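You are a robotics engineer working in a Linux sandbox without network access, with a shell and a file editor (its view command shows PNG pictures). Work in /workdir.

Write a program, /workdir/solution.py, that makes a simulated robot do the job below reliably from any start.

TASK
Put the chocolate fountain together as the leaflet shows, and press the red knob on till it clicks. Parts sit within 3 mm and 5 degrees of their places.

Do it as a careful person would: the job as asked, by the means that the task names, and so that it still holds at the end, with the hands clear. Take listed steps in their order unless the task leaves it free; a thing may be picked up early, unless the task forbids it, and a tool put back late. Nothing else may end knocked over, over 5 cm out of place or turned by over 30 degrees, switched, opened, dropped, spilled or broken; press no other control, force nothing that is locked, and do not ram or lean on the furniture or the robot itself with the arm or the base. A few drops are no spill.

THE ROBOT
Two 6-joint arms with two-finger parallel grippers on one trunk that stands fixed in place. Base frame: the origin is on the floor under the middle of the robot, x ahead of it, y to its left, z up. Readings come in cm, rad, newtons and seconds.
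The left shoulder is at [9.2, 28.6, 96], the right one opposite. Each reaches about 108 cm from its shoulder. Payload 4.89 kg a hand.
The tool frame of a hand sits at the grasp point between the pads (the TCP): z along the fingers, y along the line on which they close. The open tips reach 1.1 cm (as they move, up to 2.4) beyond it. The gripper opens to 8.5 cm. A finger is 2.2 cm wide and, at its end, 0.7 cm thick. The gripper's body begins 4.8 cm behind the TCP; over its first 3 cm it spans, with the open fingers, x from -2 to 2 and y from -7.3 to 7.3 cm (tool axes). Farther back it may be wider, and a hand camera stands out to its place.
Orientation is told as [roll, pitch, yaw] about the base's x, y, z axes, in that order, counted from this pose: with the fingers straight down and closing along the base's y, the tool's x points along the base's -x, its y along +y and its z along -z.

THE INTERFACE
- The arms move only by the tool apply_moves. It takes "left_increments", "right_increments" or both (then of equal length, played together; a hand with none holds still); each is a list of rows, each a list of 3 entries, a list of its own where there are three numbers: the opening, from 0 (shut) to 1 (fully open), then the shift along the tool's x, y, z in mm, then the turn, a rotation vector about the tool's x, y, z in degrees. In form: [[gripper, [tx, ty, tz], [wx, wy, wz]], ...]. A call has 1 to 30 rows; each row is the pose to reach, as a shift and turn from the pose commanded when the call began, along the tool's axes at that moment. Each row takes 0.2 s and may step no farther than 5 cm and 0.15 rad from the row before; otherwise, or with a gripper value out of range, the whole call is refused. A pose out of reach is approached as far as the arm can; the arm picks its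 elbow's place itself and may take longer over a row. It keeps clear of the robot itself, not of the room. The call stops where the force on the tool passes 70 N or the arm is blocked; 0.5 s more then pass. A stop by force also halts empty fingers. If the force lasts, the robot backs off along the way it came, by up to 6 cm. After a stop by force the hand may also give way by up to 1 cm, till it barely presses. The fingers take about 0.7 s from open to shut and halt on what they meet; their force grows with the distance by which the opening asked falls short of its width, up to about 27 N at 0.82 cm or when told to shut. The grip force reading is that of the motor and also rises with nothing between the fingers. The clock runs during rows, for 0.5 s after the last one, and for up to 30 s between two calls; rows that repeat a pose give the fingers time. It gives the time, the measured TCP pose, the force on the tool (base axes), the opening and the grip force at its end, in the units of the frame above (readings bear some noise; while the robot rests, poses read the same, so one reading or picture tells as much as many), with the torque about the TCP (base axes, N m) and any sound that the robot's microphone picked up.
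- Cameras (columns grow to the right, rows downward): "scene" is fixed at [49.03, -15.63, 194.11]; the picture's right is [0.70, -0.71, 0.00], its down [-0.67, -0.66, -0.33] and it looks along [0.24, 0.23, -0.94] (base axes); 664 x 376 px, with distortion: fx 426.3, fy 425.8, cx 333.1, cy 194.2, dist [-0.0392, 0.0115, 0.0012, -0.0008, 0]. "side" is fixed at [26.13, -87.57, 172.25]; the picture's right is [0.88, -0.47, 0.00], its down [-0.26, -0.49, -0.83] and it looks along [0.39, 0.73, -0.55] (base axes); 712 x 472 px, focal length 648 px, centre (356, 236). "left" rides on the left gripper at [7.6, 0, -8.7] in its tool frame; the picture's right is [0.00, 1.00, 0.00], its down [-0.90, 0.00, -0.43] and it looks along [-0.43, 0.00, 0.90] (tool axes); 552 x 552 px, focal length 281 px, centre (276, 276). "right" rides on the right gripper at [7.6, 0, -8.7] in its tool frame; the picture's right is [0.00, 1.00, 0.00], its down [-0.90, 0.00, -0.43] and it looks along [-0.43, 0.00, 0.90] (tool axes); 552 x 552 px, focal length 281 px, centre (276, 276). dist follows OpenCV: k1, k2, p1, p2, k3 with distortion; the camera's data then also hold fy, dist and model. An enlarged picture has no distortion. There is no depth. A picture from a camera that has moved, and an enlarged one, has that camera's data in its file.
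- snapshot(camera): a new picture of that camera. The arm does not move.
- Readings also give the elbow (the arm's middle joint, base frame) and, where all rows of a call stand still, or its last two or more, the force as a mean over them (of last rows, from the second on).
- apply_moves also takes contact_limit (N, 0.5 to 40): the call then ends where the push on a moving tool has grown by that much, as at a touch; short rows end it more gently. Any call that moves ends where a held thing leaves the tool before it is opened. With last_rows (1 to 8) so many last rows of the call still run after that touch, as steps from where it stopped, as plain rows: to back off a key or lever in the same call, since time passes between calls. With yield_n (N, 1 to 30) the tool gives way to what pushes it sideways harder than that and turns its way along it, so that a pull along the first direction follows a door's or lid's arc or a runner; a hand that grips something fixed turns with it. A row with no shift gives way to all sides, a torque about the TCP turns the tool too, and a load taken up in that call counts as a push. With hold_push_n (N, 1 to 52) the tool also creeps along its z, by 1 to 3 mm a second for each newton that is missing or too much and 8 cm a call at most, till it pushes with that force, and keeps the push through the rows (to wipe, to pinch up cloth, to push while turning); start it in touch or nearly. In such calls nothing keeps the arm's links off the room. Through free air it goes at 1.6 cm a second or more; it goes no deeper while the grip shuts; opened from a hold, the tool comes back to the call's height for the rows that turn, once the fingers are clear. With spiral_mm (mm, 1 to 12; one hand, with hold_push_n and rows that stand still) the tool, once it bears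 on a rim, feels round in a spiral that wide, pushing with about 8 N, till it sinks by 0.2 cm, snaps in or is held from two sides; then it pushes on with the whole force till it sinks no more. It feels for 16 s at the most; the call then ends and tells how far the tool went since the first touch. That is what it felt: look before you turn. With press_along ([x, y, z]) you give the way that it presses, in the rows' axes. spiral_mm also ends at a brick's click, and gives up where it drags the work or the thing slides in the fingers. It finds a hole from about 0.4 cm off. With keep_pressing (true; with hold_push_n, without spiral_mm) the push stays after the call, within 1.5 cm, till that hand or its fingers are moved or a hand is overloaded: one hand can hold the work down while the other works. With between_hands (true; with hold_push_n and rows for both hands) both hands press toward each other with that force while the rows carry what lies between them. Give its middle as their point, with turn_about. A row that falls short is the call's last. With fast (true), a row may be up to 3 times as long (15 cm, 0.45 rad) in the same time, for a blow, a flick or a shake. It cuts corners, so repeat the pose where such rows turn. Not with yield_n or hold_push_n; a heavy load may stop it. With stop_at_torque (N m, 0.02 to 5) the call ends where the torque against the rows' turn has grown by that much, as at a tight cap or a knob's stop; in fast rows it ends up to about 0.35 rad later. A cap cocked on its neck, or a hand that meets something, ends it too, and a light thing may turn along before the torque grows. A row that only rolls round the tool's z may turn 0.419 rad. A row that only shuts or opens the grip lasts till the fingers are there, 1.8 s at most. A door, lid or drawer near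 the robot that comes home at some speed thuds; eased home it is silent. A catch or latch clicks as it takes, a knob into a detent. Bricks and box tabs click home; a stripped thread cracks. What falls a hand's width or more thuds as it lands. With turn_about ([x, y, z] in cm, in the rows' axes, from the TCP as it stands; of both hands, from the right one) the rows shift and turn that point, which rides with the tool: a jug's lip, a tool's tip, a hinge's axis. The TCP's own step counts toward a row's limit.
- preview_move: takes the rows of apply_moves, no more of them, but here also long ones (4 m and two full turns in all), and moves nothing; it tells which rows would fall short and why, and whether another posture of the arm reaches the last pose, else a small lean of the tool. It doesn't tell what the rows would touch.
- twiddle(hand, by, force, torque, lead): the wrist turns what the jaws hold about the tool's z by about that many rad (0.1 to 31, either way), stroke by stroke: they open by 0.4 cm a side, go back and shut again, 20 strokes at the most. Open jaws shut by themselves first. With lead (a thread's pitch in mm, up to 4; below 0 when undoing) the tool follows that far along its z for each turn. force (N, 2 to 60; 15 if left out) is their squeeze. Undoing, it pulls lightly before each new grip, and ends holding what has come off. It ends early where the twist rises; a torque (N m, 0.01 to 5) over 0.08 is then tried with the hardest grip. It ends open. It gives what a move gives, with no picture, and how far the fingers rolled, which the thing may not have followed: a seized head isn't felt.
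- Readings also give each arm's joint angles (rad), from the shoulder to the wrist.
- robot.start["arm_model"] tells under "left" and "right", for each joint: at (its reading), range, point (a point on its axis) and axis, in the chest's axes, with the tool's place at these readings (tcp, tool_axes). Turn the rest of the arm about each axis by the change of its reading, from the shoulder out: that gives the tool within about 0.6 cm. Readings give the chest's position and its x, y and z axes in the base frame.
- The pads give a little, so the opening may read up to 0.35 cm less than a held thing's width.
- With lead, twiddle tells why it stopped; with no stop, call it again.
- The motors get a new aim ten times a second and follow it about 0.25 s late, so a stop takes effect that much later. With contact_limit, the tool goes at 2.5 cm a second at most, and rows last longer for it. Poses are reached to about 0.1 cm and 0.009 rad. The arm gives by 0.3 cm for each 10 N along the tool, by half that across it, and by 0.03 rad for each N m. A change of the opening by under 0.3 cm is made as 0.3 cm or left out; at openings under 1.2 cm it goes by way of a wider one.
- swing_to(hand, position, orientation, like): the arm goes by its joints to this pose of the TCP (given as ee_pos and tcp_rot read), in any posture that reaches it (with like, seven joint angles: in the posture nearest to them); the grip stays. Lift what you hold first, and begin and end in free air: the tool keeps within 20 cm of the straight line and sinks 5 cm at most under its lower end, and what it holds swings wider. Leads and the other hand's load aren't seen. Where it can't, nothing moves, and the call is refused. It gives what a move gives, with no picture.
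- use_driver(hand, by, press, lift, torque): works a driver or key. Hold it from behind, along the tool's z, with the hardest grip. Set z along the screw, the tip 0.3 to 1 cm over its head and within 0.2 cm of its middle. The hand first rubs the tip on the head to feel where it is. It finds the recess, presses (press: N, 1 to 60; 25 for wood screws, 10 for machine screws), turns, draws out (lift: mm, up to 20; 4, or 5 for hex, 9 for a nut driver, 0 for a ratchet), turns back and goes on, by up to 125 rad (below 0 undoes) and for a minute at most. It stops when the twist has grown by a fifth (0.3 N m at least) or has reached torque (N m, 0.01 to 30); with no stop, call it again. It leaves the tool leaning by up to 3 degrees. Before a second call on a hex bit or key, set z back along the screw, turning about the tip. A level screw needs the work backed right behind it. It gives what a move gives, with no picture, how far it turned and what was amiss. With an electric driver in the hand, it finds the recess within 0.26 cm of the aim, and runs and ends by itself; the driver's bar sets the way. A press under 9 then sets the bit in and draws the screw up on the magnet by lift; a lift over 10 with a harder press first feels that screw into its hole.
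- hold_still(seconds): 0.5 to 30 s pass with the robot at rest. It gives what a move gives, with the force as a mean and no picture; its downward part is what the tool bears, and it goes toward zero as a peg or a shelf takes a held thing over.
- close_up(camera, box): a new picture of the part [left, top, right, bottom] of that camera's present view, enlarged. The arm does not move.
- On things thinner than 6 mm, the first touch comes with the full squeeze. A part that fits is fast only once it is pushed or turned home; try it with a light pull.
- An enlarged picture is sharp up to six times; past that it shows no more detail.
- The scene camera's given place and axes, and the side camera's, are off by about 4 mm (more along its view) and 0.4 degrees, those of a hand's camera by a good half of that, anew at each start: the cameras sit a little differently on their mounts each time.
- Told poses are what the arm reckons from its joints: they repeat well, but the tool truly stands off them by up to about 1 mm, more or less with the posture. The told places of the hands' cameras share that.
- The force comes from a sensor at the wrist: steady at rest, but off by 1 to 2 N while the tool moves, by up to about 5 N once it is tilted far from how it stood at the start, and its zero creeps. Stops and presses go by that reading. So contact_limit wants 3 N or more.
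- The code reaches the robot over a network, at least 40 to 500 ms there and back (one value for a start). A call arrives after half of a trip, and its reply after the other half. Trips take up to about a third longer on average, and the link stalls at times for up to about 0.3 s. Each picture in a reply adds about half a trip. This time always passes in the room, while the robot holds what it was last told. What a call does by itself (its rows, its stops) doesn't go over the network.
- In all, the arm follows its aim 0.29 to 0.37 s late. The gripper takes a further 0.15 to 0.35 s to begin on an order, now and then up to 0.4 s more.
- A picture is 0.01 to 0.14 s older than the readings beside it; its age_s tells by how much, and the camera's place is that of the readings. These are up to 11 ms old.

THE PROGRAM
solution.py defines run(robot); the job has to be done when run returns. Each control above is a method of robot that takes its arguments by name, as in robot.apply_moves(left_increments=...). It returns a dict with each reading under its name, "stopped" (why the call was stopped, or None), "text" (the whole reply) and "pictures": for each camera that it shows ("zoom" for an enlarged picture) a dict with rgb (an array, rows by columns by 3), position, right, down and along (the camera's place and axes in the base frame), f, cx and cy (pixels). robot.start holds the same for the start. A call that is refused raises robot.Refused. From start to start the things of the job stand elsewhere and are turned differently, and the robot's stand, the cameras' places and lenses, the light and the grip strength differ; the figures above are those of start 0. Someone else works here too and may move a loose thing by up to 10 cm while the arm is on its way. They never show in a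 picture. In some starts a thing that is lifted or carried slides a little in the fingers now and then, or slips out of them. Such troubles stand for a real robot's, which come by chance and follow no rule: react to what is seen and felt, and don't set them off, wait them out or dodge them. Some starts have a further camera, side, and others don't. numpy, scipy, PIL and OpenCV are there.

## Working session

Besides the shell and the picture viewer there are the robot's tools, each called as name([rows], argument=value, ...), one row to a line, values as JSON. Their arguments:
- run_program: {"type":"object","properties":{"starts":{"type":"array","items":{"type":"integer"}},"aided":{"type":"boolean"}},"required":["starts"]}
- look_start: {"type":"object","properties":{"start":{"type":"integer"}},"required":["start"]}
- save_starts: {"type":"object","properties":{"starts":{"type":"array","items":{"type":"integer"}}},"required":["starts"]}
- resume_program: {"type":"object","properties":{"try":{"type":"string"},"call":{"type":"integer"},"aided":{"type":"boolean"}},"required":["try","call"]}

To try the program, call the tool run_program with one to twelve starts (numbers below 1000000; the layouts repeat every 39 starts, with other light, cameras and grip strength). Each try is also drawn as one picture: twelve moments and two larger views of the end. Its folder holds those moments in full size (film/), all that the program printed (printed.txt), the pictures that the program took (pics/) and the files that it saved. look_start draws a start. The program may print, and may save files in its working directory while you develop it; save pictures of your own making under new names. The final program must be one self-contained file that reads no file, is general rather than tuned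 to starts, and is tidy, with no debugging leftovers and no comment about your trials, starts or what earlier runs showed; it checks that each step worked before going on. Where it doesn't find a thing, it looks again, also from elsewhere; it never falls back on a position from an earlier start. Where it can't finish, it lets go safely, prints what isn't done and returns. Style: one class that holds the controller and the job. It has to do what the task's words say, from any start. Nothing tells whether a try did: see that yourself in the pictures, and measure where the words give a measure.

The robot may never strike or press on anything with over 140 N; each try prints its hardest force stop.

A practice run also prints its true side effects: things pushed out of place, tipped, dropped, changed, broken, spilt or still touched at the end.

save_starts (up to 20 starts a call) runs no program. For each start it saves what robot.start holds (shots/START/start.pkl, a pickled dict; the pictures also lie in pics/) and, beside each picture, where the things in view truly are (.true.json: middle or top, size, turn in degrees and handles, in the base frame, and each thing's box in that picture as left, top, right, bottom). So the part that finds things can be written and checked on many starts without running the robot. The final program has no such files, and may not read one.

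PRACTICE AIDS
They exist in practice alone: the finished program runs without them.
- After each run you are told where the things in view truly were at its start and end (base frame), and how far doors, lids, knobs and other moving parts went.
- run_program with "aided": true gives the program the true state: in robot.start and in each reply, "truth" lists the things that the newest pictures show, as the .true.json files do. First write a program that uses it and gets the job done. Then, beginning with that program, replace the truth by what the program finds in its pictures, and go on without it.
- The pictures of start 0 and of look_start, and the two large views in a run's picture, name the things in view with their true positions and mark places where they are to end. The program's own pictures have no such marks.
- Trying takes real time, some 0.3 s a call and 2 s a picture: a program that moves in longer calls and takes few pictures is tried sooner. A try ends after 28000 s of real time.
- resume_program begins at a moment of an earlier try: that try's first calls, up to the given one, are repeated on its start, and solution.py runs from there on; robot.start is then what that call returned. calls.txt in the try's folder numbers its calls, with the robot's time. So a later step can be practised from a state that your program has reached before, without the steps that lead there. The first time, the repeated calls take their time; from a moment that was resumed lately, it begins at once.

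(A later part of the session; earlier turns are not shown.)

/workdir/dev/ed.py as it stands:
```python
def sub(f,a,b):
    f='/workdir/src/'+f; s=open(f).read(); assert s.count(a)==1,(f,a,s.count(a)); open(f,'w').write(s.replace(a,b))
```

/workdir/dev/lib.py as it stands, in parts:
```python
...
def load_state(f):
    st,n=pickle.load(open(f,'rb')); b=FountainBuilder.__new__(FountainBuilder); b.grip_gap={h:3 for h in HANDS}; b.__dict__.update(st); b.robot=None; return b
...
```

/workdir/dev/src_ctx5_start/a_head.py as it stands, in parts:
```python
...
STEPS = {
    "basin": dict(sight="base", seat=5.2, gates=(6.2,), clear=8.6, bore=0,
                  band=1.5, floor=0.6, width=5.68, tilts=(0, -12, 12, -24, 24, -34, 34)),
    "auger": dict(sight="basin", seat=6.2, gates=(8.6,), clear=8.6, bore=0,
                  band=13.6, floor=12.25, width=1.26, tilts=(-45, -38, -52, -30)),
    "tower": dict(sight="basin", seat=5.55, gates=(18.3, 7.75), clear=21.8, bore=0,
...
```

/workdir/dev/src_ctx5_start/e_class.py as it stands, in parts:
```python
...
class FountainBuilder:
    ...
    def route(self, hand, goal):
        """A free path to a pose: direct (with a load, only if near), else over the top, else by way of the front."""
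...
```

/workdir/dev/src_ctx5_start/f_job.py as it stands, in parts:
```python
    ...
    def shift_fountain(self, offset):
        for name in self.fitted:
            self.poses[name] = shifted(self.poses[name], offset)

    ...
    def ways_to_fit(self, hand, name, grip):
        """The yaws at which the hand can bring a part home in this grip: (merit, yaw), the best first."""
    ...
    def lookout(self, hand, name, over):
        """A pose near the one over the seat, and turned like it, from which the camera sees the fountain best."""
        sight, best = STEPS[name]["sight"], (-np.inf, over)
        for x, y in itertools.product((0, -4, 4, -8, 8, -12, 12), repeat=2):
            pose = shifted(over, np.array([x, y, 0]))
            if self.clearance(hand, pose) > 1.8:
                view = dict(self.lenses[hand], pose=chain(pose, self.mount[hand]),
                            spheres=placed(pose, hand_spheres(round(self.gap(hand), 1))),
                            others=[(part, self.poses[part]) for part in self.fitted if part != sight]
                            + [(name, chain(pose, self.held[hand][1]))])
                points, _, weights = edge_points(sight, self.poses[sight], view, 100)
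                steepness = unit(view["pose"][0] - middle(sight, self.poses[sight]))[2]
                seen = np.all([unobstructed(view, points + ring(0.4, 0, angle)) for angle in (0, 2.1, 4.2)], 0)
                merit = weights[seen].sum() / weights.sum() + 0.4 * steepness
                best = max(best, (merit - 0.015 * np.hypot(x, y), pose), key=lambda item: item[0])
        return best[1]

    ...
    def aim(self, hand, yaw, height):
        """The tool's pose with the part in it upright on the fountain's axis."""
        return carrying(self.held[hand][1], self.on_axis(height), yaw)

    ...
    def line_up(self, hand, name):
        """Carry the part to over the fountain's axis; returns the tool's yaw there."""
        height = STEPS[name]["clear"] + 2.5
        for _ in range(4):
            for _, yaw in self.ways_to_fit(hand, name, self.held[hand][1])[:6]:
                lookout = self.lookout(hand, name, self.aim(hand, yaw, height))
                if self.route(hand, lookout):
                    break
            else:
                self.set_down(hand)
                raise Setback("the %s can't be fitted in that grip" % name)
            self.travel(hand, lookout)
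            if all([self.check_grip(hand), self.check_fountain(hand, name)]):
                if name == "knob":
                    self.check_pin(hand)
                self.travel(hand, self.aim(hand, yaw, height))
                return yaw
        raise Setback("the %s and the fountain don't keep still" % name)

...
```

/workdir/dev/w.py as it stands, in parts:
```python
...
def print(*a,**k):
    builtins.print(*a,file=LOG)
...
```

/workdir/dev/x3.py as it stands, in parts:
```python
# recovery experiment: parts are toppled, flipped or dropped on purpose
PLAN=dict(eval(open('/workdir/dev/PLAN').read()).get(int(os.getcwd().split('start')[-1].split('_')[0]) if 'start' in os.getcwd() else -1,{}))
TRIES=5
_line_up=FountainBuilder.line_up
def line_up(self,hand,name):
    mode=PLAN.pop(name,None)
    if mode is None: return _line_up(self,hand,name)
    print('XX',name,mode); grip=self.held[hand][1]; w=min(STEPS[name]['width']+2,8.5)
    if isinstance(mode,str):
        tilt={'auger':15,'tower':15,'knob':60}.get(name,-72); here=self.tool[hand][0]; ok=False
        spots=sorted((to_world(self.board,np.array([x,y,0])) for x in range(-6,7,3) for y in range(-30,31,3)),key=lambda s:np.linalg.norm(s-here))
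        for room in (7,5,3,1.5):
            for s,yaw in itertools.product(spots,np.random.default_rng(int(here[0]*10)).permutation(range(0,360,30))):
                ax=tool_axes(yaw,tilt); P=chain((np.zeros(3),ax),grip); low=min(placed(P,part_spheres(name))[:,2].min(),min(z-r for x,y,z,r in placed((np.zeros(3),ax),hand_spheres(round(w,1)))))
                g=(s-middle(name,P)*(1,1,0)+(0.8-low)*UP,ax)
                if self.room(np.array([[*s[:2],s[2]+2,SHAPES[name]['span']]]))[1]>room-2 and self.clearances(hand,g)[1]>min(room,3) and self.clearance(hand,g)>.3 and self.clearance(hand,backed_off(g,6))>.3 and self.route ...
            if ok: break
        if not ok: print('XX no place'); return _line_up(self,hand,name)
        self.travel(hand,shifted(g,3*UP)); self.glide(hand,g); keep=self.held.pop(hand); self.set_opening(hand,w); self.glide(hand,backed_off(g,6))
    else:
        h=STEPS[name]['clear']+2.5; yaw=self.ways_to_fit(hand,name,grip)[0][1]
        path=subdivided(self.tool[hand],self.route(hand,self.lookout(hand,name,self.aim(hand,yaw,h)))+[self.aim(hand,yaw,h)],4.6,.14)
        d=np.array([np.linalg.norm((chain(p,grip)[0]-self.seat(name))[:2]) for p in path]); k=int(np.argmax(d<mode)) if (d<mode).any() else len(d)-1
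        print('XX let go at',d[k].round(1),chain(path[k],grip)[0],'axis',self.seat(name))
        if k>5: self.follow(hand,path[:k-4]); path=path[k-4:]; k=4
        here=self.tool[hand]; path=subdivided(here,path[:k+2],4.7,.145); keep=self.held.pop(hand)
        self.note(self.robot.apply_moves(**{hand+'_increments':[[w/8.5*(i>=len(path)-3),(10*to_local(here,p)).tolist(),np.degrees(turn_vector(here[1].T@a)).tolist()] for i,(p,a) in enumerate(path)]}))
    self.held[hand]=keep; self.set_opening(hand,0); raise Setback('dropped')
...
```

run_program(starts=[42,43,44,46,51,39])

```text
start 42: the program ran to its end; ended at 544 s after 223 calls; force stops 0; side effects: none; picture: runs/020_start42/film.png
truly, at the start (base frame, cm): fountain base middle [62.7, 1.6, 95.7], turned -82.0 degrees; chocolate basin middle [70.6, 28.4, 92.8], turned -90.0 degrees; white auger middle [76.6, 14.9, 99.2], turned -90.0 degrees; fountain tower middle [62.0, 14.2, 97.9], turned -90.0 degrees; large tier middle [68.0, -35.8, 92.9], turned 151.0 degrees; medium tier middle [59.6, -13.6, 92.9], turned -90.0 degrees; small tier middle [71.1, -12.7, 92.9], turned 17.0 degrees; crown cup middle [50.5, -27.9, 92.2], turned -83.0 degrees; red auger knob middle [54.2, 29.0, 92.4], turned -95.0 degrees; pastry board middle [67.1, 1.4, 91.7], turned -90.0 degrees
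truly, at the end (base frame, cm): fountain base middle [62.7, 1.6, 95.7], turned -82.0 degrees; chocolate basin middle [63.0, 1.7, 98.0], turned -30.0 degrees; white auger middle [63.0, 1.6, 105.4], turned -61.0 degrees; fountain tower middle [63.1, 1.7, 103.5], turned -121.0 degrees; large tier middle [63.1, 1.7, 101.3], turned 165.0 degrees; medium tier middle [63.1, 1.7, 104.3], turned -105.0 degrees; small tier middle [63.1, 1.6, 107.1], turned -28.0 degrees; crown cup middle [63.1, 1.7, 110.4], turned -141.0 degrees; red auger knob middle [63.0, 1.6, 113.3], turned -112.0 degrees
truly, parts that move: kitchen scale tare button slides from 0 (shut) to 2 (open) mm: -0 at the start, -0 to -0 on the way, -0 at the end; top baking drawer slides from 0 (shut) to 380 (open) mm: 0 at the start, 0 to 0 on the way, 0 at the end; hob power key slides from 0 (shut) to 2 (open) mm: -0 at the start, -0 to -0 on the way, -0 at the end; hob plus key slides from 0 (shut) to 2 (open) mm: -0 at the start, -0 to -0 on the way, -0 at the end; dial turns from 0 (shut) to 355 (open) degrees: 0 at the start, 0 to 0 on the way, 0 at the end; second baking drawer slides from 0 (shut) to 380 (open) mm: 0 at the start, 0 to 0 on the way, 0 at the end
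The fountain is assembled and its knob has clicked.

start 43: the program ran to its end; ended at 454 s after 206 calls; force stops 0; side effects: none; picture: runs/020_start43/film.png
truly, at the start (base frame, cm): fountain base middle [60.6, -4.8, 95.7], turned -176.0 degrees; chocolate basin middle [71.0, 20.0, 92.8], turned -90.0 degrees; white auger middle [77.0, 6.5, 99.2], turned -90.0 degrees; fountain tower middle [60.5, 7.0, 97.9], turned -90.0 degrees; large tier middle [71.7, -37.8, 92.9], turned 106.0 degrees; medium tier middle [60.0, -22.0, 92.9], turned -90.0 degrees; small tier middle [77.5, -21.0, 92.9], turned -81.0 degrees; crown cup middle [59.1, -39.1, 92.6], turned -180.0 degrees; red auger knob middle [52.7, 19.7, 92.4], turned 146.0 degrees; pastry board middle [67.5, -7.0, 91.7], turned -90.0 degrees
truly, at the end (base frame, cm): fountain base middle [60.6, -4.8, 95.7], turned -176.0 degrees; chocolate basin middle [60.6, -5.1, 98.0], turned -135.0 degrees; white auger middle [60.6, -5.1, 105.4], turned -89.0 degrees; fountain tower middle [60.5, -5.1, 103.5], turned -74.0 degrees; large tier middle [60.5, -5.1, 101.3], turned 62.0 degrees; medium tier middle [60.5, -5.0, 104.3], turned -165.0 degrees; small tier middle [60.5, -5.1, 107.1], turned -6.0 degrees; crown cup middle [60.5, -5.1, 110.4], turned 151.0 degrees; red auger knob middle [60.6, -5.1, 113.3], turned -138.0 degrees
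truly, parts that move: kitchen scale tare button slides from 0 (shut) to 2 (open) mm: -0 at the start, -0 to -0 on the way, -0 at the end; top baking drawer slides from 0 (shut) to 380 (open) mm: 0 at the start, 0 to 0 on the way, 0 at the end; hob power key slides from 0 (shut) to 2 (open) mm: -0 at the start, -0 to -0 on the way, -0 at the end; hob plus key slides from 0 (shut) to 2 (open) mm: -0 at the start, -0 to -0 on the way, -0 at the end; dial turns from 0 (shut) to 355 (open) degrees: 0 at the start, 0 to 0 on the way, 0 at the end
The fountain is assembled and its knob has clicked.

start 44: the program ran to its end; ended at 519 s after 222 calls; force stops 0; side effects: none; picture: runs/020_start44/film.png
truly, at the start (base frame, cm): fountain base middle [71.9, 9.2, 95.7], turned 17.0 degrees; chocolate basin middle [81.0, 35.0, 92.8], turned -90.0 degrees; white auger middle [87.0, 21.5, 99.2], turned -90.0 degrees; fountain tower middle [67.5, 29.5, 97.9], turned 136.0 degrees; large tier middle [83.5, -21.0, 92.9], turned -90.0 degrees; medium tier middle [70.0, -7.0, 92.9], turned -90.0 degrees; small tier middle [87.9, -0.9, 92.9], turned 22.0 degrees; crown cup middle [62.4, -18.2, 92.6], turned -123.0 degrees; red auger knob middle [63.4, 43.4, 92.4], turned -42.0 degrees
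truly, at the end (base frame, cm): fountain base middle [71.9, 9.2, 95.7], turned 17.0 degrees; chocolate basin middle [71.8, 9.5, 98.0], turned -90.0 degrees; white auger middle [71.8, 9.5, 105.4], turned -64.0 degrees; fountain tower middle [71.9, 9.4, 103.5], turned 153.0 degrees; large tier middle [71.9, 9.4, 101.3], turned -60.0 degrees; medium tier middle [71.9, 9.4, 104.3], turned -135.0 degrees; small tier middle [71.9, 9.4, 107.1], turned 39.0 degrees; crown cup middle [71.9, 9.4, 110.4], turned -138.0 degrees; red auger knob middle [71.8, 9.5, 113.3], turned 34.0 degrees
truly, parts that move: kitchen scale tare button slides from 0 (shut) to 2 (open) mm: -0 at the start, -0 to -0 on the way, -0 at the end; top baking drawer slides from 0 (shut) to 380 (open) mm: 0 at the start, 0 to 0 on the way, 0 at the end; hob power key slides from 0 (shut) to 2 (open) mm: -0 at the start, -0 to -0 on the way, -0 at the end; hob plus key slides from 0 (shut) to 2 (open) mm: -0 at the start, -0 to -0 on the way, -0 at the end; dial turns from 0 (shut) to 355 (open) degrees: 0 at the start, 0 to 0 on the way, 0 at the end; hob minus key slides from 0 (shut) to 2 (open) mm: -0 at the start, -0 to -0 on the way, -0 at the end; second baking drawer slides from 0 (shut) to 380 (open) mm: 0 at the start, 0 to 0 on the way, 0 at the end
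The fountain is assembled and its knob has clicked.

start 46: the program ran to its end; ended at 596 s after 260 calls; force stops 0; side effects: none; picture: runs/020_start46/film.png
truly, at the start (base frame, cm): fountain base middle [70.7, 6.7, 95.7], turned -177.0 degrees; chocolate basin middle [76.0, 25.0, 92.8], turned -90.0 degrees; white auger middle [82.0, 11.5, 99.2], turned -90.0 degrees; fountain tower middle [83.6, -1.6, 97.9], turned 130.0 degrees; large tier middle [75.5, -34.0, 92.9], turned -179.0 degrees; medium tier middle [61.6, -16.1, 92.9], turned 37.0 degrees; small tier middle [80.5, -18.0, 92.9], turned -90.0 degrees; crown cup middle [64.0, -34.4, 92.6], turned -111.0 degrees; red auger knob middle [62.2, 28.0, 92.4], turned -111.0 degrees
truly, at the end (base frame, cm): fountain base middle [70.7, 6.7, 95.7], turned -177.0 degrees; chocolate basin middle [70.7, 6.4, 98.0], turned -34.0 degrees; white auger middle [70.7, 6.4, 105.4], turned -59.0 degrees; fountain tower middle [70.7, 6.3, 103.5], turned -171.0 degrees; large tier middle [70.7, 6.3, 101.3], turned 153.0 degrees; medium tier middle [70.7, 6.3, 104.3], turned -26.0 degrees; small tier middle [70.6, 6.3, 107.1], turned -75.0 degrees; crown cup middle [70.7, 6.3, 110.4], turned -171.0 degrees; red auger knob middle [70.7, 6.4, 113.3], turned -96.0 degrees
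truly, parts that move: kitchen scale tare button slides from 0 (shut) to 2 (open) mm: -0 at the start, -0 to -0 on the way, -0 at the end; top baking drawer slides from 0 (shut) to 380 (open) mm: 0 at the start, 0 to 0 on the way, 0 at the end; hob power key slides from 0 (shut) to 2 (open) mm: -0 at the start, -0 to -0 on the way, -0 at the end; hob plus key slides from 0 (shut) to 2 (open) mm: -0 at the start, -0 to -0 on the way, -0 at the end; second baking drawer slides from 0 (shut) to 380 (open) mm: 0 at the start, 0 to 0 on the way, 0 at the end; dial turns from 0 (shut) to 355 (open) degrees: 0 at the start, 0 to 0 on the way, 0 at the end
Setback with the basin: the fountain isn't where it was
Setback with the medium tier: the medium tier slipped out of the fingers
The fountain is assembled and its knob has clicked.

start 51: the program ran to its end; ended at 527 s after 212 calls; force stops 0; side effects: none; picture: runs/020_start51/film.png
truly, at the start (base frame, cm): fountain base middle [67.2, 11.2, 95.7], turned 88.0 degrees; chocolate basin middle [71.0, 35.0, 92.8], turned -90.0 degrees; white auger middle [77.0, 21.5, 99.2], turned -90.0 degrees; fountain tower middle [58.1, 23.2, 97.9], turned -157.0 degrees; large tier middle [73.5, -21.0, 92.9], turned -90.0 degrees; medium tier middle [64.9, -6.4, 92.9], turned 85.0 degrees; small tier middle [78.3, -3.0, 92.9], turned 69.0 degrees; crown cup middle [55.7, -17.8, 92.6], turned -49.0 degrees; red auger knob middle [52.9, 37.6, 92.4], turned -13.0 degrees; pastry board middle [67.5, 8.0, 91.7], turned -90.0 degrees
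truly, at the end (base frame, cm): fountain base middle [67.2, 11.2, 95.7], turned 88.0 degrees; chocolate basin middle [66.9, 11.3, 98.0], turned -60.0 degrees; white auger middle [66.9, 11.2, 105.4], turned -120.0 degrees; fountain tower middle [66.9, 11.2, 103.5], turned -52.0 degrees; large tier middle [66.9, 11.2, 101.3], turned -60.0 degrees; medium tier middle [66.9, 11.2, 104.3], turned 25.0 degrees; small tier middle [66.9, 11.2, 107.1], turned 85.0 degrees; crown cup middle [66.9, 11.2, 110.4], turned -79.0 degrees; red auger knob middle [66.9, 11.2, 113.3], turned 18.0 degrees
truly, parts that move: kitchen scale tare button slides from 0 (shut) to 2 (open) mm: -0 at the start, -0 to -0 on the way, -0 at the end; top baking drawer slides from 0 (shut) to 380 (open) mm: 0 at the start, 0 to 0 on the way, 0 at the end; hob power key slides from 0 (shut) to 2 (open) mm: -0 at the start, -0 to -0 on the way, -0 at the end; hob plus key slides from 0 (shut) to 2 (open) mm: -0 at the start, -0 to -0 on the way, -0 at the end; dial turns from 0 (shut) to 355 (open) degrees: 0 at the start, 0 to 0 on the way, 0 at the end; second baking drawer slides from 0 (shut) to 380 (open) mm: 0 at the start, 0 to 0 on the way, 0 at the end
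The fountain is assembled and its knob has clicked.

start 39: the program ran to its end; ended at 460 s after 210 calls; force stops 0; side effects: none; picture: runs/020_start39/film.png
truly, at the start (base frame, cm): fountain base middle [68.4, 14.0, 95.7], turned 80.0 degrees; chocolate basin middle [75.2, 43.8, 92.8], turned -2.0 degrees; white auger middle [82.0, 26.5, 99.2], turned -90.0 degrees; fountain tower middle [73.0, 27.7, 97.9], turned -141.0 degrees; large tier middle [74.7, -15.4, 92.9], turned 93.0 degrees; medium tier middle [60.0, -3.5, 92.9], turned 24.0 degrees; small tier middle [77.7, -1.5, 92.9], turned -14.0 degrees; crown cup middle [59.1, -20.4, 92.6], turned -13.0 degrees; red auger knob middle [63.4, 48.6, 92.4], turned -30.0 degrees
truly, at the end (base frame, cm): fountain base middle [68.4, 14.0, 95.7], turned 80.0 degrees; chocolate basin middle [68.1, 14.0, 98.0], turned 27.0 degrees; white auger middle [68.1, 14.1, 105.4], turned -120.0 degrees; fountain tower middle [68.0, 14.0, 103.5], turned -166.0 degrees; large tier middle [68.0, 14.0, 101.3], turned 47.0 degrees; medium tier middle [68.0, 13.9, 104.3], turned -32.0 degrees; small tier middle [68.0, 14.0, 107.1], turned 0.0 degrees; crown cup middle [68.0, 14.0, 110.4], turned -148.0 degrees; red auger knob middle [68.1, 14.1, 113.3], turned -1.0 degrees
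truly, parts that move: kitchen scale tare button slides from 0 (shut) to 2 (open) mm: -0 at the start, -0 to -0 on the way, -0 at the end; top baking drawer slides from 0 (shut) to 380 (open) mm: 0 at the start, 0 to 0 on the way, 0 at the end; hob power key slides from 0 (shut) to 2 (open) mm: -0 at the start, -0 to -0 on the way, -0 at the end; hob plus key slides from 0 (shut) to 2 (open) mm: -0 at the start, -0 to -0 on the way, -0 at the end; hob minus key slides from 0 (shut) to 2 (open) mm: -0 at the start, -0 to -0 on the way, -0 at the end; dial turns from 0 (shut) to 355 (open) degrees: 0 at the start, 0 to 0 on the way, 0 at the end; second baking drawer slides from 0 (shut) to 380 (open) mm: 0 at the start, 0 to 0 on the way, 0 at the end
The fountain is assembled and its knob has clicked.
```

```bash
cd /workdir && cp -r src dev/src_020 && sed -n 1,60p runs/020_start46/calls.txt | cut -c1-150; ls runs/020_start46/pics | head -50
```

```text
1 3.4 s apply_moves
2 6.9 s apply_moves
3 7.0 s close_up
4 7.7 s close_up
5 7.9 s close_up
6 8.0 s close_up
7 27.4 s apply_moves
8 27.5 s close_up
9 32.0 s apply_moves
10 32.1 s close_up
11 36.4 s apply_moves
12 36.5 s close_up
13 41.2 s apply_moves
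14 41.3 s close_up
15 45.0 s apply_moves
16 45.1 s close_up
17 55.6 s apply_moves
18 57.5 s apply_moves
19 57.6 s close_up
20 61.6 s apply_moves
21 61.7 s close_up
22 64.5 s apply_moves
23 66.6 s apply_moves
24 73.7 s apply_moves
25 73.8 s close_up
26 74.2 s close_up
27 76.8 s hold_still
28 78.5 s apply_moves
29 84.3 s apply_moves
30 84.4 s close_up
31 84.6 s close_up
32 84.8 s close_up
33 100.5 s close_up
34 108.6 s apply_moves
35 108.7 s close_up
36 109.1 s close_up
37 112.0 s apply_moves
38 112.1 s close_up
39 112.5 s close_up
40 115.0 s apply_moves
41 117.6 s apply_moves
42 117.7 s close_up
43 119.5 s apply_moves
44 121.0 s apply_moves
45 122.5 s apply_moves
46 125.5 s apply_moves
47 126.4 s apply_moves
48 128.4 s apply_moves
49 129.9 s apply_moves
50 132.1 s apply_moves
51 132.2 s close_up
52 136.7 s apply_moves
53 136.8 s close_up
54 154.1 s apply_moves
55 154.2 s close_up
56 159.5 s apply_moves
57 159.6 s close_up
58 161.6 s apply_moves
59 163.3 s apply_moves
60 165.4 s apply_moves
000_left.json
000_left.png
000_right.json
000_right.png
000_scene.json
000_scene.png
000_side.json
000_side.png
004_zoom.json
004_zoom.png
005_zoom.json
005_zoom.png
006_zoom.json
006_zoom.png
007_zoom.json
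007_zoom.png
010_zoom.json
010_zoom.png
012_zoom.json
012_zoom.png
015_zoom.json
015_zoom.png
017_zoom.json
017_zoom.png
020_zoom.json
020_zoom.png
024_zoom.json
024_zoom.png
027_zoom.json
027_zoom.png
033_zoom.json
033_zoom.png
034_zoom.json
034_zoom.png
039_zoom.json
039_zoom.png
040_zoom.json
040_zoom.png
041_zoom.json
041_zoom.png
042_zoom.json
042_zoom.png
046_zoom.json
046_zoom.png
047_zoom.json
047_zoom.png
049_zoom.json
049_zoom.png
050_zoom.json
050_zoom.png
```

View /workdir/runs/020_start46/film.png

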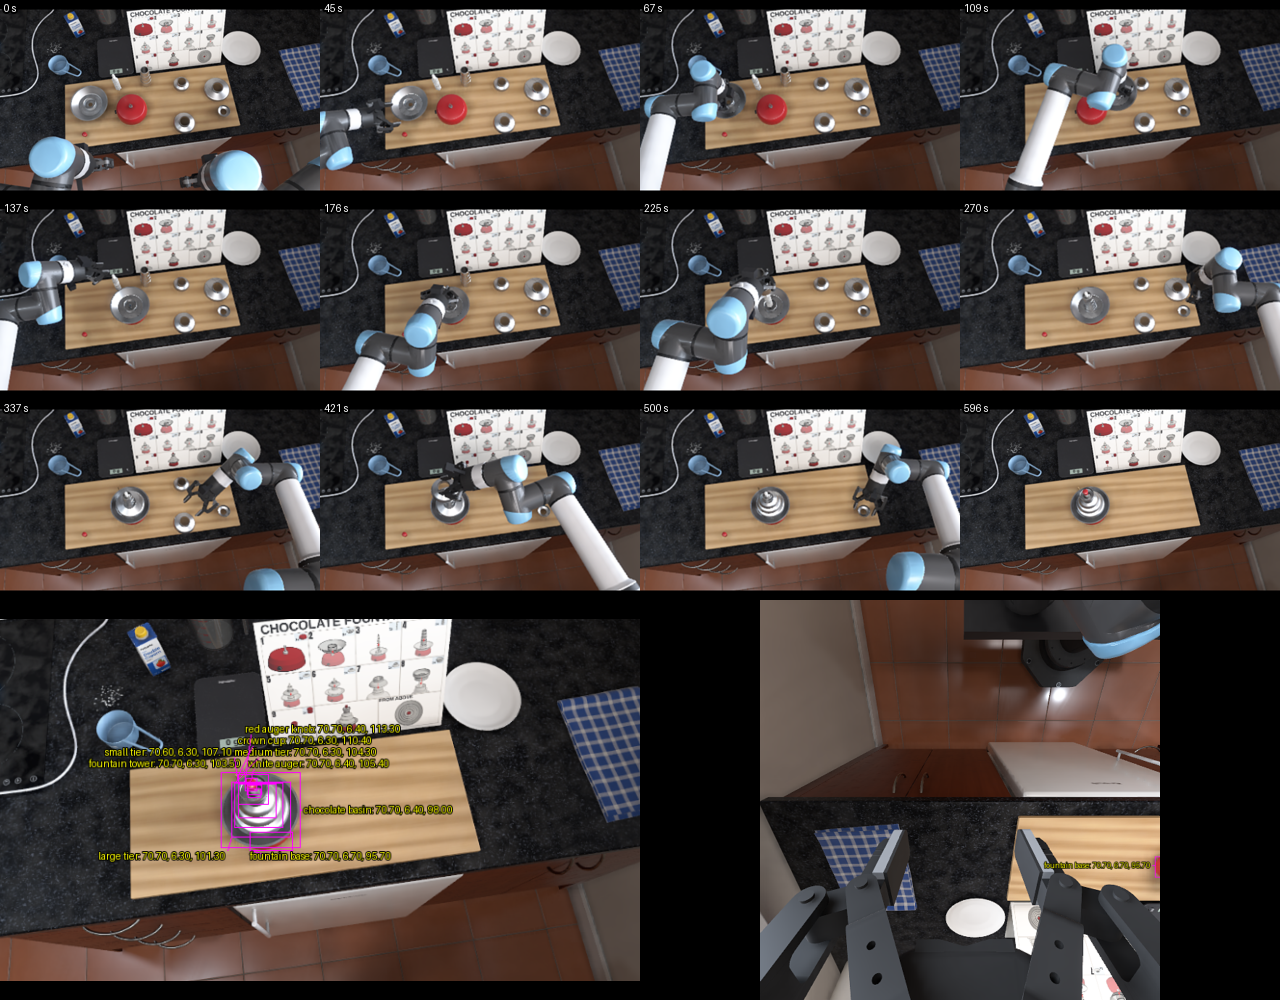

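```bash
cd /workdir && python3 -c "
import cv2,numpy as np
ims=[cv2.resize(cv2.imread(f'runs/020_start46/pics/{n}_zoom.png'),(450,450)) for n in ('034','047','050')]
cv2.imwrite('/tmp/k.png',np.hstack(ims))"; grep -h "check_fountain" runs/01[789]_*/log.txt | grep " base " | awk '{print $4,$5}' | sort | tr '\n' ';'
```

```text
m0.58 s0.28;m0.65 s0.21;m0.72 s0.78;m0.74 s0.70;m0.76 s0.94;m0.76 s0.95;m0.77 s0.93;m0.78 s0.73;m0.79 s0.78;m0.80 s0.55;m0.80 s0.75;m0.80 s0.94;m0.83 s0.95;m0.84 s0.83;m0.84 s0.85;m0.85 s0.68;m0.86 s0.83;m0.87 s0.66;m0.88 s0.93;m0.92 s0.93;m0.97 s0.86;
```

View /tmp/k.png

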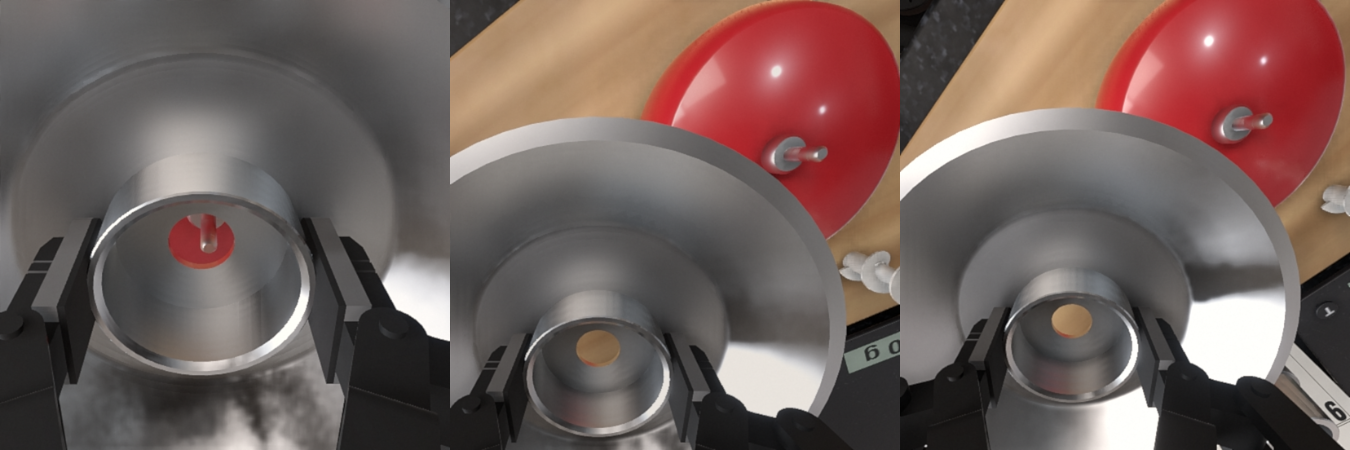

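```bash
cd /workdir && cat dev/ed.py && python3 - <<'EOF'
import sys; sys.path.insert(0,'dev')
from ed import sub
sub('src/f_job.py','''        """A pose near the one over the seat, and turned like it, from which the camera sees the fountain best."""
        sight, best = STEPS[name]["sight"], (-np.inf, over)''','''        """Of the poses near the one over the seat, and turned like it, the best to see the fountain: (merit, pose)."""
        sight, best = STEPS[name]["sight"], (-1.0, over)''')
sub('src/f_job.py','''                best = max(best, (merit - 0.015 * np.hypot(x, y), pose), key=lambda item: item[0])
        return best[1]''','''                best = max(best, (merit - 0.015 * np.hypot(x, y), pose), key=lambda item: item[0])
        return best''')
EOF
cat > /tmp/lk.py <<'EOF'
exec(open('/workdir/dev/lib.py').read())
for d in sorted(_g.glob('/workdir/runs/01[78]_start*'))[::2]:
    log=open(d+'/log.txt').read().splitlines()
    out=[]
    for l in log:
        if l.startswith('==') and ' fit ' in l:
            n=int(l.split('[')[1].split(']')[0]); hand=l.split()[-1]; name=' '.join(l.split()[4:-1])
            b=load_state(f'{d}/state_{n:03d}.pkl'); t=time.time()
            ys=b.ways_to_fit(hand,name,b.held[hand][1])[:4]
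            out.append(name[:3]+' '+'/'.join('%.1f:%.2f'%(m,b.lookout(hand,name,b.aim(hand,y,STEPS[name]['clear']+2.5))[0]) for m,y in ys)+' %.0fs'%(time.time()-t))
    print(d[-11:],' | '.join(out),flush=True)
EOF
timeout 500 python3 /tmp/lk.py
```

```text
def sub(f,a,b):
    f='/workdir/src/'+f; s=open(f).read(); assert s.count(a)==1,(f,a,s.count(a)); open(f,'w').write(s.replace(a,b))Traceback (most recent call last):
  File "<stdin>", line 3, in <module>
  File "/workdir/dev/ed.py", line 2, in sub
    f='/workdir/src/'+f; s=open(f).read(); assert s.count(a)==1,(f,a,s.count(a)); open(f,'w').write(s.replace(a,b))
                           ~~~~^^^
FileNotFoundError: [Errno 2] No such file or directory: '/workdir/src/src/f_job.py'
Traceback (most recent call last):
  File "/tmp/lk.py", line 10, in <module>
    out.append(name[:3]+' '+'/'.join('%.1f:%.2f'%(m,b.lookout(hand,name,b.aim(hand,y,STEPS[name]['clear']+2.5))[0]) for m,y in ys)+' %.0fs'%(time.time()-t))
                            ~~~~~~~~^^^^^^^^^^^^^^^^^^^^^^^^^^^^^^^^^^^^^^^^^^^^^^^^^^^^^^^^^^^^^^^^^^^^^^^^^^^^^^^^^^^^^^^^^^^^^^
  File "/tmp/lk.py", line 10, in <genexpr>
    out.append(name[:3]+' '+'/'.join('%.1f:%.2f'%(m,b.lookout(hand,name,b.aim(hand,y,STEPS[name]['clear']+2.5))[0]) for m,y in ys)+' %.0fs'%(time.time()-t))
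                                     ~~~~~~~~~~~^~~~~~~~~~~~~~~~~~~~~~~~~~~~~~~~~~~~~~~~~~~~~~~~~~~~~~~~~~~~~~~~~~~
TypeError: only length-1 arrays can be converted to Python scalars
```

```bash
cd /workdir && python3 - <<'EOF'
import sys; sys.path.insert(0,'dev')
from ed import sub
sub('f_job.py','''        """A pose near the one over the seat, and turned like it, from which the camera sees the fountain best."""
        sight, best = STEPS[name]["sight"], (-np.inf, over)''','''        """Of the poses near the one over the seat, and turned like it, the best to see the fountain: (merit, pose)."""
        sight, best = STEPS[name]["sight"], (-1.0, over)''')
sub('f_job.py','''                best = max(best, (merit - 0.015 * np.hypot(x, y), pose), key=lambda item: item[0])
        return best[1]''','''                best = max(best, (merit - 0.015 * np.hypot(x, y), pose), key=lambda item: item[0])
        return best''')
EOF
timeout 500 python3 /tmp/lk.py
```

```text
/017_start1 bas 2.8:0.79/2.8:0.56/2.8:0.98/2.7:0.37 1s | aug 4.5:0.97/4.5:0.96/4.5:1.00/4.4:0.93 2s | tow 3.0:0.71/3.0:0.72/3.0:0.71/3.0:0.67 2s | lar 2.6:1.06/2.1:1.09/1.7:0.90/1.6:1.08 2s | med 2.6:0.86/2.1:0.90/1.7:0.79/1.6:0.88 2s | sma 2.7:0.67/2.3:0.68/1.8:0.67/1.8:0.67 2s | cro 3.4:0.82/3.4:0.81/3.3:0.81/3.0:0.81 2s | kno 3.2:1.20/3.2:1.23/3.2:1.22/3.2:1.23 3s
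017_start14 bas 2.8:1.01/2.8:1.14/2.8:0.76/2.7:1.06 1s | aug 4.5:0.91/4.5:0.90/4.5:0.96/4.5:0.90 1s | tow 3.0:0.68/3.0:0.67/3.0:0.72/3.0:0.68 1s | lar 2.5:1.06/2.1:1.09/2.0:1.07/1.9:0.96 1s | med 2.5:0.86/2.0:0.84/2.0:0.82/1.8:0.79 2s | sma 2.7:0.68/2.4:0.71/2.4:0.69/2.0:0.68 2s | cro 3.4:0.87/3.4:0.83/3.0:0.88/2.9:0.77 2s | kno 2.7:1.09/2.4:1.10/2.2:1.10/2.1:1.10 2s
/017_start6 bas 2.8:1.17/2.8:1.14/2.8:1.15/2.8:1.10 1s | aug 4.5:0.91/4.5:0.94/4.5:0.97/4.4:0.97 2s | tow 3.1:0.73/3.0:0.72/3.0:0.73/3.0:0.75 1s | lar 2.4:0.90/2.3:1.09/2.3:0.89/2.0:1.07 2s | med 2.3:0.86/2.3:0.75/2.2:0.75/2.0:0.84 2s | sma 2.7:0.65/2.6:0.65/2.5:0.65/2.4:0.69 2s | cro 3.5:0.76/3.5:0.70/3.5:0.75/3.4:0.76 3s | kno 3.2:1.31/3.2:1.28/3.2:1.31/3.2:1.29 3s
/017_start9 bas 2.8:0.85/2.8:0.78/2.8:0.50/2.8:1.07 1s | aug 4.5:0.95/4.5:0.98/4.5:0.96/4.5:0.93 1s | tow 3.0:0.69/2.8:0.69/2.8:0.70/2.3:0.67 1s | lar 2.6:0.99/2.2:1.09/2.0:1.09/1.8:1.08 1s | med 2.5:0.79/2.2:0.87/1.9:0.90/1.7:0.85 1s | sma 2.7:0.67/2.6:0.68/1.9:0.67/1.8:0.68 2s | cro 3.3:0.81/3.3:0.80/2.9:0.81/2.4:0.80 2s | kno 3.3:1.18/3.3:1.18/3.1:1.19/2.9:1.19 2s
018_start13 bas 2.7:0.97/2.7:0.61/2.7:1.00/2.7:0.37 1s | aug 4.5:0.98/4.5:0.99/4.5:1.00/4.4:0.96 1s | tow 3.0:0.70/3.0:0.76/3.0:0.72/3.0:0.74 1s | lar 2.6:1.09/2.1:1.09/1.8:1.06/1.5:0.99 1s | med 2.7:0.87/2.2:0.90/1.8:0.88/1.5:0.79 1s | sma 2.7:0.68/2.5:0.68/2.0:0.66/1.7:0.67 2s | cro 3.6:0.85/3.5:0.81/3.5:0.82/3.5:0.81 2s | kno 3.2:1.23/3.2:1.23/3.2:1.21/3.2:1.23 3s
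018_start16 bas 2.8:1.15/2.8:1.05/2.7:1.19/2.7:1.13 1s | aug 4.5:1.00/4.5:0.93/4.5:1.00/4.5:0.95 1s | tow 3.0:0.76/3.0:0.73/3.0:0.75/3.0:0.76 1s | lar 2.5:0.96/2.2:1.06/2.1:1.07/2.0:1.09 2s | med 2.5:0.79/2.2:0.86/2.1:0.84/2.0:0.90 1s | sma 2.6:0.67/2.5:0.68/2.3:0.69/1.9:0.69 2s | cro 3.4:0.81/3.4:0.76/3.4:0.81/2.9:0.81 2s | kno 3.3:1.17/3.3:1.17/3.2:1.18/3.2:1.19 2s
018_start18 bas 2.7:0.49/2.7:0.98/2.7:0.63/2.7:0.97 1s | aug 4.5:0.95/4.5:1.00/4.5:0.96/4.5:0.97 1s | tow 3.0:0.71/3.0:0.72/3.0:0.75/3.0:0.73 1s | lar 2.5:1.09/2.0:1.09/2.0:1.07/2.0:0.99 1s | med 2.4:0.86/2.0:0.87/2.0:0.83/2.0:0.79 2s | sma 2.6:0.68/2.4:0.69/2.3:0.69/2.1:0.67 2s | cro 3.4:0.82/3.3:0.81/3.3:0.85/3.0:0.82 2s | kno 3.2:1.22/3.2:1.22/3.2:1.23/3.2:1.24 2s
```

```bash
cd /workdir && python3 - <<'EOF'
import sys; sys.path.insert(0,'dev')
from ed import sub
sub('f_job.py','''            for _, yaw in self.ways_to_fit(hand, name, self.held[hand][1])[:6]:
                lookout = self.lookout(hand, name, self.aim(hand, yaw, height))
                if self.route(hand, lookout):
                    break''','''            ways = [(merit, yaw, *self.lookout(hand, name, self.aim(hand, yaw, height)))
                    for merit, yaw in self.ways_to_fit(hand, name, self.held[hand][1])[:6]]
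            for _, yaw, _, lookout in sorted(ways, key=lambda way: -way[0] - way[2]):
                if self.route(hand, lookout):
                    break''')
s=open('dev/x3.py').read()
s=s.replace("self.lookout(hand,name,self.aim(hand,yaw,h)))","self.lookout(hand,name,self.aim(hand,yaw,h))[1])")
s=s.replace("    print('XX',name,mode); grip","    if isinstance(mode,tuple):\n        print('XX model shifted',name,mode); self.shift_fountain(np.array([*mode,0])); return _line_up(self,hand,name)\n    print('XX',name,mode); grip")
open('dev/x3.py','w').write(s)
open('dev/PLAN','w').write('''{4:{'small tier':'flip','crown cup':'flip'},
 5:{'basin':(4,-7),'medium tier':'flip','knob':6},
 11:{'tower':14,'small tier':6},
 16:{'auger':12,'large tier':7,'crown cup':(3,7)},
 3:{'auger':(-5,6),'crown cup':9,'knob':12},
 8:{'basin':9,'medium tier':5}}
''')
EOF
dev/mk.sh w.py x3.py
```

```text
(no output)
```

run_program(starts=[4,5,11,16,3,8], aided=true)

```text
start 4: the program ran to its end; ended at 770 s after 282 calls; force stops 0; side effects: none; picture: runs/021_start4/film.png
truly, at the start (base frame, cm): fountain base middle [60.6, -4.8, 95.7], turned -176.0 degrees; chocolate basin middle [71.0, 20.0, 92.8], turned -90.0 degrees; white auger middle [77.0, 6.5, 99.2], turned -90.0 degrees; fountain tower middle [60.5, 7.0, 97.9], turned -90.0 degrees; large tier middle [71.7, -37.8, 92.9], turned 106.0 degrees; medium tier middle [60.0, -22.0, 92.9], turned -90.0 degrees; small tier middle [77.5, -21.0, 92.9], turned -81.0 degrees; crown cup middle [59.1, -39.1, 92.6], turned -180.0 degrees; red auger knob middle [52.7, 19.7, 92.4], turned 146.0 degrees; pastry board middle [67.5, -7.0, 91.7], turned -90.0 degrees
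truly, at the end (base frame, cm): fountain base middle [60.6, -4.8, 95.7], turned -176.0 degrees; chocolate basin middle [60.5, -5.1, 98.0], turned -135.0 degrees; white auger middle [60.6, -5.1, 105.4], turned -60.0 degrees; fountain tower middle [60.5, -5.1, 103.5], turned -53.0 degrees; large tier middle [60.5, -5.1, 101.3], turned 68.0 degrees; medium tier middle [60.6, -5.2, 104.3], turned -165.0 degrees; small tier middle [60.5, -5.1, 107.1], turned -50.0 degrees; crown cup middle [60.5, -5.1, 110.4], turned -148.0 degrees; red auger knob middle [60.6, -5.1, 113.3], turned -139.0 degrees
truly, parts that move: kitchen scale tare button slides from 0 (shut) to 2 (open) mm: -0 at the start, -0 to -0 on the way, -0 at the end; top baking drawer slides from 0 (shut) to 380 (open) mm: 0 at the start, 0 to 0 on the way, 0 at the end; hob power key slides from 0 (shut) to 2 (open) mm: -0 at the start, -0 to -0 on the way, -0 at the end; hob plus key slides from 0 (shut) to 2 (open) mm: -0 at the start, -0 to -0 on the way, -0 at the end; dial turns from 0 (shut) to 355 (open) degrees: 0 at the start, 0 to 0 on the way, 0 at the end

start 5: the program ran to its end; ended at 1004 s after 338 calls; force stops 0; side effects: none; picture: runs/021_start5/film.png
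truly, at the start (base frame, cm): fountain base middle [71.9, 9.2, 95.7], turned 17.0 degrees; chocolate basin middle [81.0, 35.0, 92.8], turned -90.0 degrees; white auger middle [87.0, 21.5, 99.2], turned -90.0 degrees; fountain tower middle [67.5, 29.5, 97.9], turned 136.0 degrees; large tier middle [83.5, -21.0, 92.9], turned -90.0 degrees; medium tier middle [70.0, -7.0, 92.9], turned -90.0 degrees; small tier middle [87.9, -0.9, 92.9], turned 22.0 degrees; crown cup middle [62.4, -18.2, 92.6], turned -123.0 degrees; red auger knob middle [63.4, 43.4, 92.4], turned -42.0 degrees
truly, at the end (base frame, cm): fountain base middle [71.9, 9.2, 95.7], turned 17.0 degrees; chocolate basin middle [71.7, 9.5, 98.0], turned -44.0 degrees; white auger middle [71.8, 9.5, 105.4], turned -91.0 degrees; fountain tower middle [71.7, 9.4, 103.5], turned 166.0 degrees; large tier middle [71.7, 9.4, 101.3], turned -60.0 degrees; medium tier middle [71.7, 9.4, 104.3], turned 144.0 degrees; small tier middle [71.8, 9.4, 107.1], turned 37.0 degrees; crown cup middle [71.7, 9.4, 110.4], turned -138.0 degrees; red auger knob middle [71.8, 9.5, 113.3], turned 122.0 degrees
truly, parts that move: kitchen scale tare button slides from 0 (shut) to 2 (open) mm: -0 at the start, -0 to -0 on the way, -0 at the end; top baking drawer slides from 0 (shut) to 380 (open) mm: 0 at the start, 0 to 0 on the way, 0 at the end; hob power key slides from 0 (shut) to 2 (open) mm: -0 at the start, -0 to -0 on the way, -0 at the end; hob plus key slides from 0 (shut) to 2 (open) mm: -0 at the start, -0 to -0 on the way, -0 at the end; dial turns from 0 (shut) to 355 (open) degrees: 0 at the start, 0 to 0 on the way, 0 at the end; second baking drawer slides from 0 (shut) to 380 (open) mm: 0 at the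 start, 0 to 0 on the way, 0 at the end

start 11: the program ran to its end; ended at 1672 s after 432 calls; force stops 0; side effects: fountain small on the floor; picture: runs/021_start11/film.png
truly, at the start (base frame, cm): fountain base middle [78.0, -0.1, 95.7], turned -2.0 degrees; chocolate basin middle [81.0, 25.0, 92.8], turned -90.0 degrees; white auger middle [87.0, 11.5, 99.2], turned -90.0 degrees; fountain tower middle [74.2, 12.8, 97.9], turned -5.0 degrees; large tier middle [85.8, -31.6, 92.9], turned -173.0 degrees; medium tier middle [70.0, -17.0, 92.9], turned -90.0 degrees; small tier middle [84.7, -14.8, 92.9], turned 11.0 degrees; crown cup middle [69.6, -33.4, 92.6], turned -150.0 degrees; red auger knob middle [64.6, 27.5, 92.4], turned 155.0 degrees; pastry board middle [77.5, -2.0, 91.7], turned -90.0 degrees
truly, at the end (base frame, cm): fountain base middle [78.0, -0.1, 95.7], turned -2.0 degrees; chocolate basin middle [78.0, 0.1, 98.0], turned -75.0 degrees; white auger middle [78.0, 0.2, 105.4], turned -30.0 degrees; fountain tower middle [78.0, 0.1, 103.5], turned -36.0 degrees; large tier middle [78.0, 0.0, 101.3], turned -153.0 degrees; medium tier middle [78.1, 0.1, 104.3], turned -153.0 degrees; small tier middle [-34.8, 40.4, 1.5], turned -142.0 degrees; crown cup middle [69.6, -33.4, 92.6], turned -150.0 degrees; red auger knob middle [64.6, 27.5, 92.4], turned 155.0 degrees
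truly, parts that move: kitchen scale tare button slides from 0 (shut) to 2 (open) mm: -0 at the start, -0 to -0 on the way, -0 at the end; top baking drawer slides from 0 (shut) to 380 (open) mm: 0 at the start, 0 to 0 on the way, 0 at the end; hob power key slides from 0 (shut) to 2 (open) mm: -0 at the start, -0 to -0 on the way, -0 at the end; hob plus key slides from 0 (shut) to 2 (open) mm: -0 at the start, -0 to -0 on the way, -0 at the end; dial turns from 0 (shut) to 355 (open) degrees: 0 at the start, 0 to 0 on the way, 0 at the end

start 16: the program ran to its end; ended at 745 s after 286 calls; force stops 0; side effects: none; picture: runs/021_start16/film.png
truly, at the start (base frame, cm): fountain base middle [75.2, -2.0, 95.7], turned -90.0 degrees; chocolate basin middle [81.0, 25.0, 92.8], turned -90.0 degrees; white auger middle [87.0, 11.5, 99.2], turned -90.0 degrees; fountain tower middle [69.3, 10.1, 97.9], turned 100.0 degrees; large tier middle [83.5, -31.0, 92.9], turned -90.0 degrees; medium tier middle [70.0, -17.0, 92.9], turned -90.0 degrees; small tier middle [85.5, -18.0, 92.9], turned -90.0 degrees; crown cup middle [70.2, -38.7, 92.6], turned 89.0 degrees; red auger knob middle [69.0, 32.4, 92.4], turned -106.0 degrees; pastry board middle [77.5, -2.0, 91.7], turned -90.0 degrees
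truly, at the end (base frame, cm): fountain base middle [75.2, -2.0, 95.7], turned -90.0 degrees; chocolate basin middle [75.5, -2.0, 98.0], turned -105.0 degrees; white auger middle [75.5, -2.0, 105.4], turned -123.0 degrees; fountain tower middle [75.4, -1.9, 103.5], turned 142.0 degrees; large tier middle [75.4, -1.9, 101.3], turned 177.0 degrees; medium tier middle [75.5, -2.0, 104.3], turned -154.0 degrees; small tier middle [75.4, -1.9, 107.1], turned -89.0 degrees; crown cup middle [75.4, -2.0, 110.4], turned 128.0 degrees; red auger knob middle [75.5, -2.0, 113.3], turned -166.0 degrees
truly, parts that move: kitchen scale tare button slides from 0 (shut) to 2 (open) mm: -0 at the start, -0 to -0 on the way, -0 at the end; top baking drawer slides from 0 (shut) to 380 (open) mm: 0 at the start, 0 to 0 on the way, 0 at the end; hob power key slides from 0 (shut) to 2 (open) mm: -0 at the start, -0 to -0 on the way, -0 at the end; hob plus key slides from 0 (shut) to 2 (open) mm: -0 at the start, -0 to -0 on the way, -0 at the end; dial turns from 0 (shut) to 355 (open) degrees: 0 at the start, 0 to 0 on the way, 0 at the end; second baking drawer slides from 0 (shut) to 380 (open) mm: 0 at the start, 0 to 0 on the way, 0 at the end

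start 3: the program ran to its end; ended at 1134 s after 286 calls; force stops 0; side effects: none; picture: runs/021_start3/film.png
truly, at the start (base frame, cm): fountain base middle [62.7, 1.6, 95.7], turned -82.0 degrees; chocolate basin middle [70.6, 28.4, 92.8], turned -90.0 degrees; white auger middle [76.6, 14.9, 99.2], turned -90.0 degrees; fountain tower middle [62.0, 14.2, 97.9], turned -90.0 degrees; large tier middle [68.0, -35.8, 92.9], turned 151.0 degrees; medium tier middle [59.6, -13.6, 92.9], turned -90.0 degrees; small tier middle [71.1, -12.7, 92.9], turned 17.0 degrees; crown cup middle [50.5, -27.9, 92.2], turned -83.0 degrees; red auger knob middle [54.2, 29.0, 92.4], turned -95.0 degrees; pastry board middle [67.1, 1.4, 91.7], turned -90.0 degrees
truly, at the end (base frame, cm): fountain base middle [62.7, 1.6, 95.7], turned -82.0 degrees; chocolate basin middle [63.0, 1.7, 98.0], turned -90.0 degrees; white auger middle [63.0, 1.6, 105.4], turned -48.0 degrees; fountain tower middle [63.0, 1.7, 103.5], turned 0.0 degrees; large tier middle [63.1, 1.7, 101.3], turned 121.0 degrees; medium tier middle [63.0, 1.7, 104.3], turned -138.0 degrees; small tier middle [63.0, 1.7, 107.1], turned 38.0 degrees; crown cup middle [55.0, -11.5, 92.6], turned 9.0 degrees; red auger knob middle [54.2, 29.0, 92.4], turned -95.0 degrees
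truly, parts that move: kitchen scale tare button slides from 0 (shut) to 2 (open) mm: -0 at the start, -0 to -0 on the way, -0 at the end; top baking drawer slides from 0 (shut) to 380 (open) mm: 0 at the start, 0 to 0 on the way, 0 at the end; hob power key slides from 0 (shut) to 2 (open) mm: -0 at the start, -0 to -0 on the way, -0 at the end; hob plus key slides from 0 (shut) to 2 (open) mm: -0 at the start, -0 to -0 on the way, -0 at the end; dial turns from 0 (shut) to 355 (open) degrees: 0 at the start, 0 to 0 on the way, 0 at the end

start 8: the program ran to its end; ended at 1305 s after 281 calls; force stops 0; side effects: none; picture: runs/021_start8/film.png
truly, at the start (base frame, cm): fountain base middle [69.2, 7.7, 95.7], turned 159.0 degrees; chocolate basin middle [73.9, 34.5, 92.8], turned -96.0 degrees; white auger middle [82.0, 16.5, 99.2], turned -90.0 degrees; fountain tower middle [82.6, 3.0, 97.9], turned -178.0 degrees; large tier middle [78.5, -26.0, 92.9], turned -90.0 degrees; medium tier middle [65.0, -12.0, 92.9], turned -90.0 degrees; small tier middle [79.3, -11.8, 92.9], turned 77.0 degrees; crown cup middle [59.2, -27.4, 92.6], turned 34.0 degrees; red auger knob middle [60.9, 37.4, 92.4], turned 66.0 degrees; pastry board middle [72.5, 3.0, 91.7], turned -90.0 degrees
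truly, at the end (base frame, cm): fountain base middle [69.2, 7.7, 95.7], turned 159.0 degrees; chocolate basin middle [72.2, 18.2, 95.3], turned -42.0 degrees; white auger middle [82.0, 16.5, 99.2], turned -90.0 degrees; fountain tower middle [82.6, 3.0, 97.9], turned -178.0 degrees; large tier middle [78.5, -26.0, 92.9], turned -90.0 degrees; medium tier middle [65.0, -12.0, 92.9], turned -90.0 degrees; small tier middle [79.3, -11.8, 92.9], turned 77.0 degrees; crown cup middle [59.2, -27.4, 92.6], turned 34.0 degrees; red auger knob middle [60.9, 37.4, 92.4], turned 66.0 degrees
truly, parts that move: kitchen scale tare button slides from 0 (shut) to 2 (open) mm: -0 at the start, -0 to -0 on the way, -0 at the end; top baking drawer slides from 0 (shut) to 380 (open) mm: 0 at the start, 0 to 0 on the way, 0 at the end; hob power key slides from 0 (shut) to 2 (open) mm: -0 at the start, -0 to -0 on the way, -0 at the end; hob plus key slides from 0 (shut) to 2 (open) mm: -0 at the start, -0 to -0 on the way, -0 at the end; hob minus key slides from 0 (shut) to 2 (open) mm: -0 at the start, -0 to -0 on the way, -0 at the end
```

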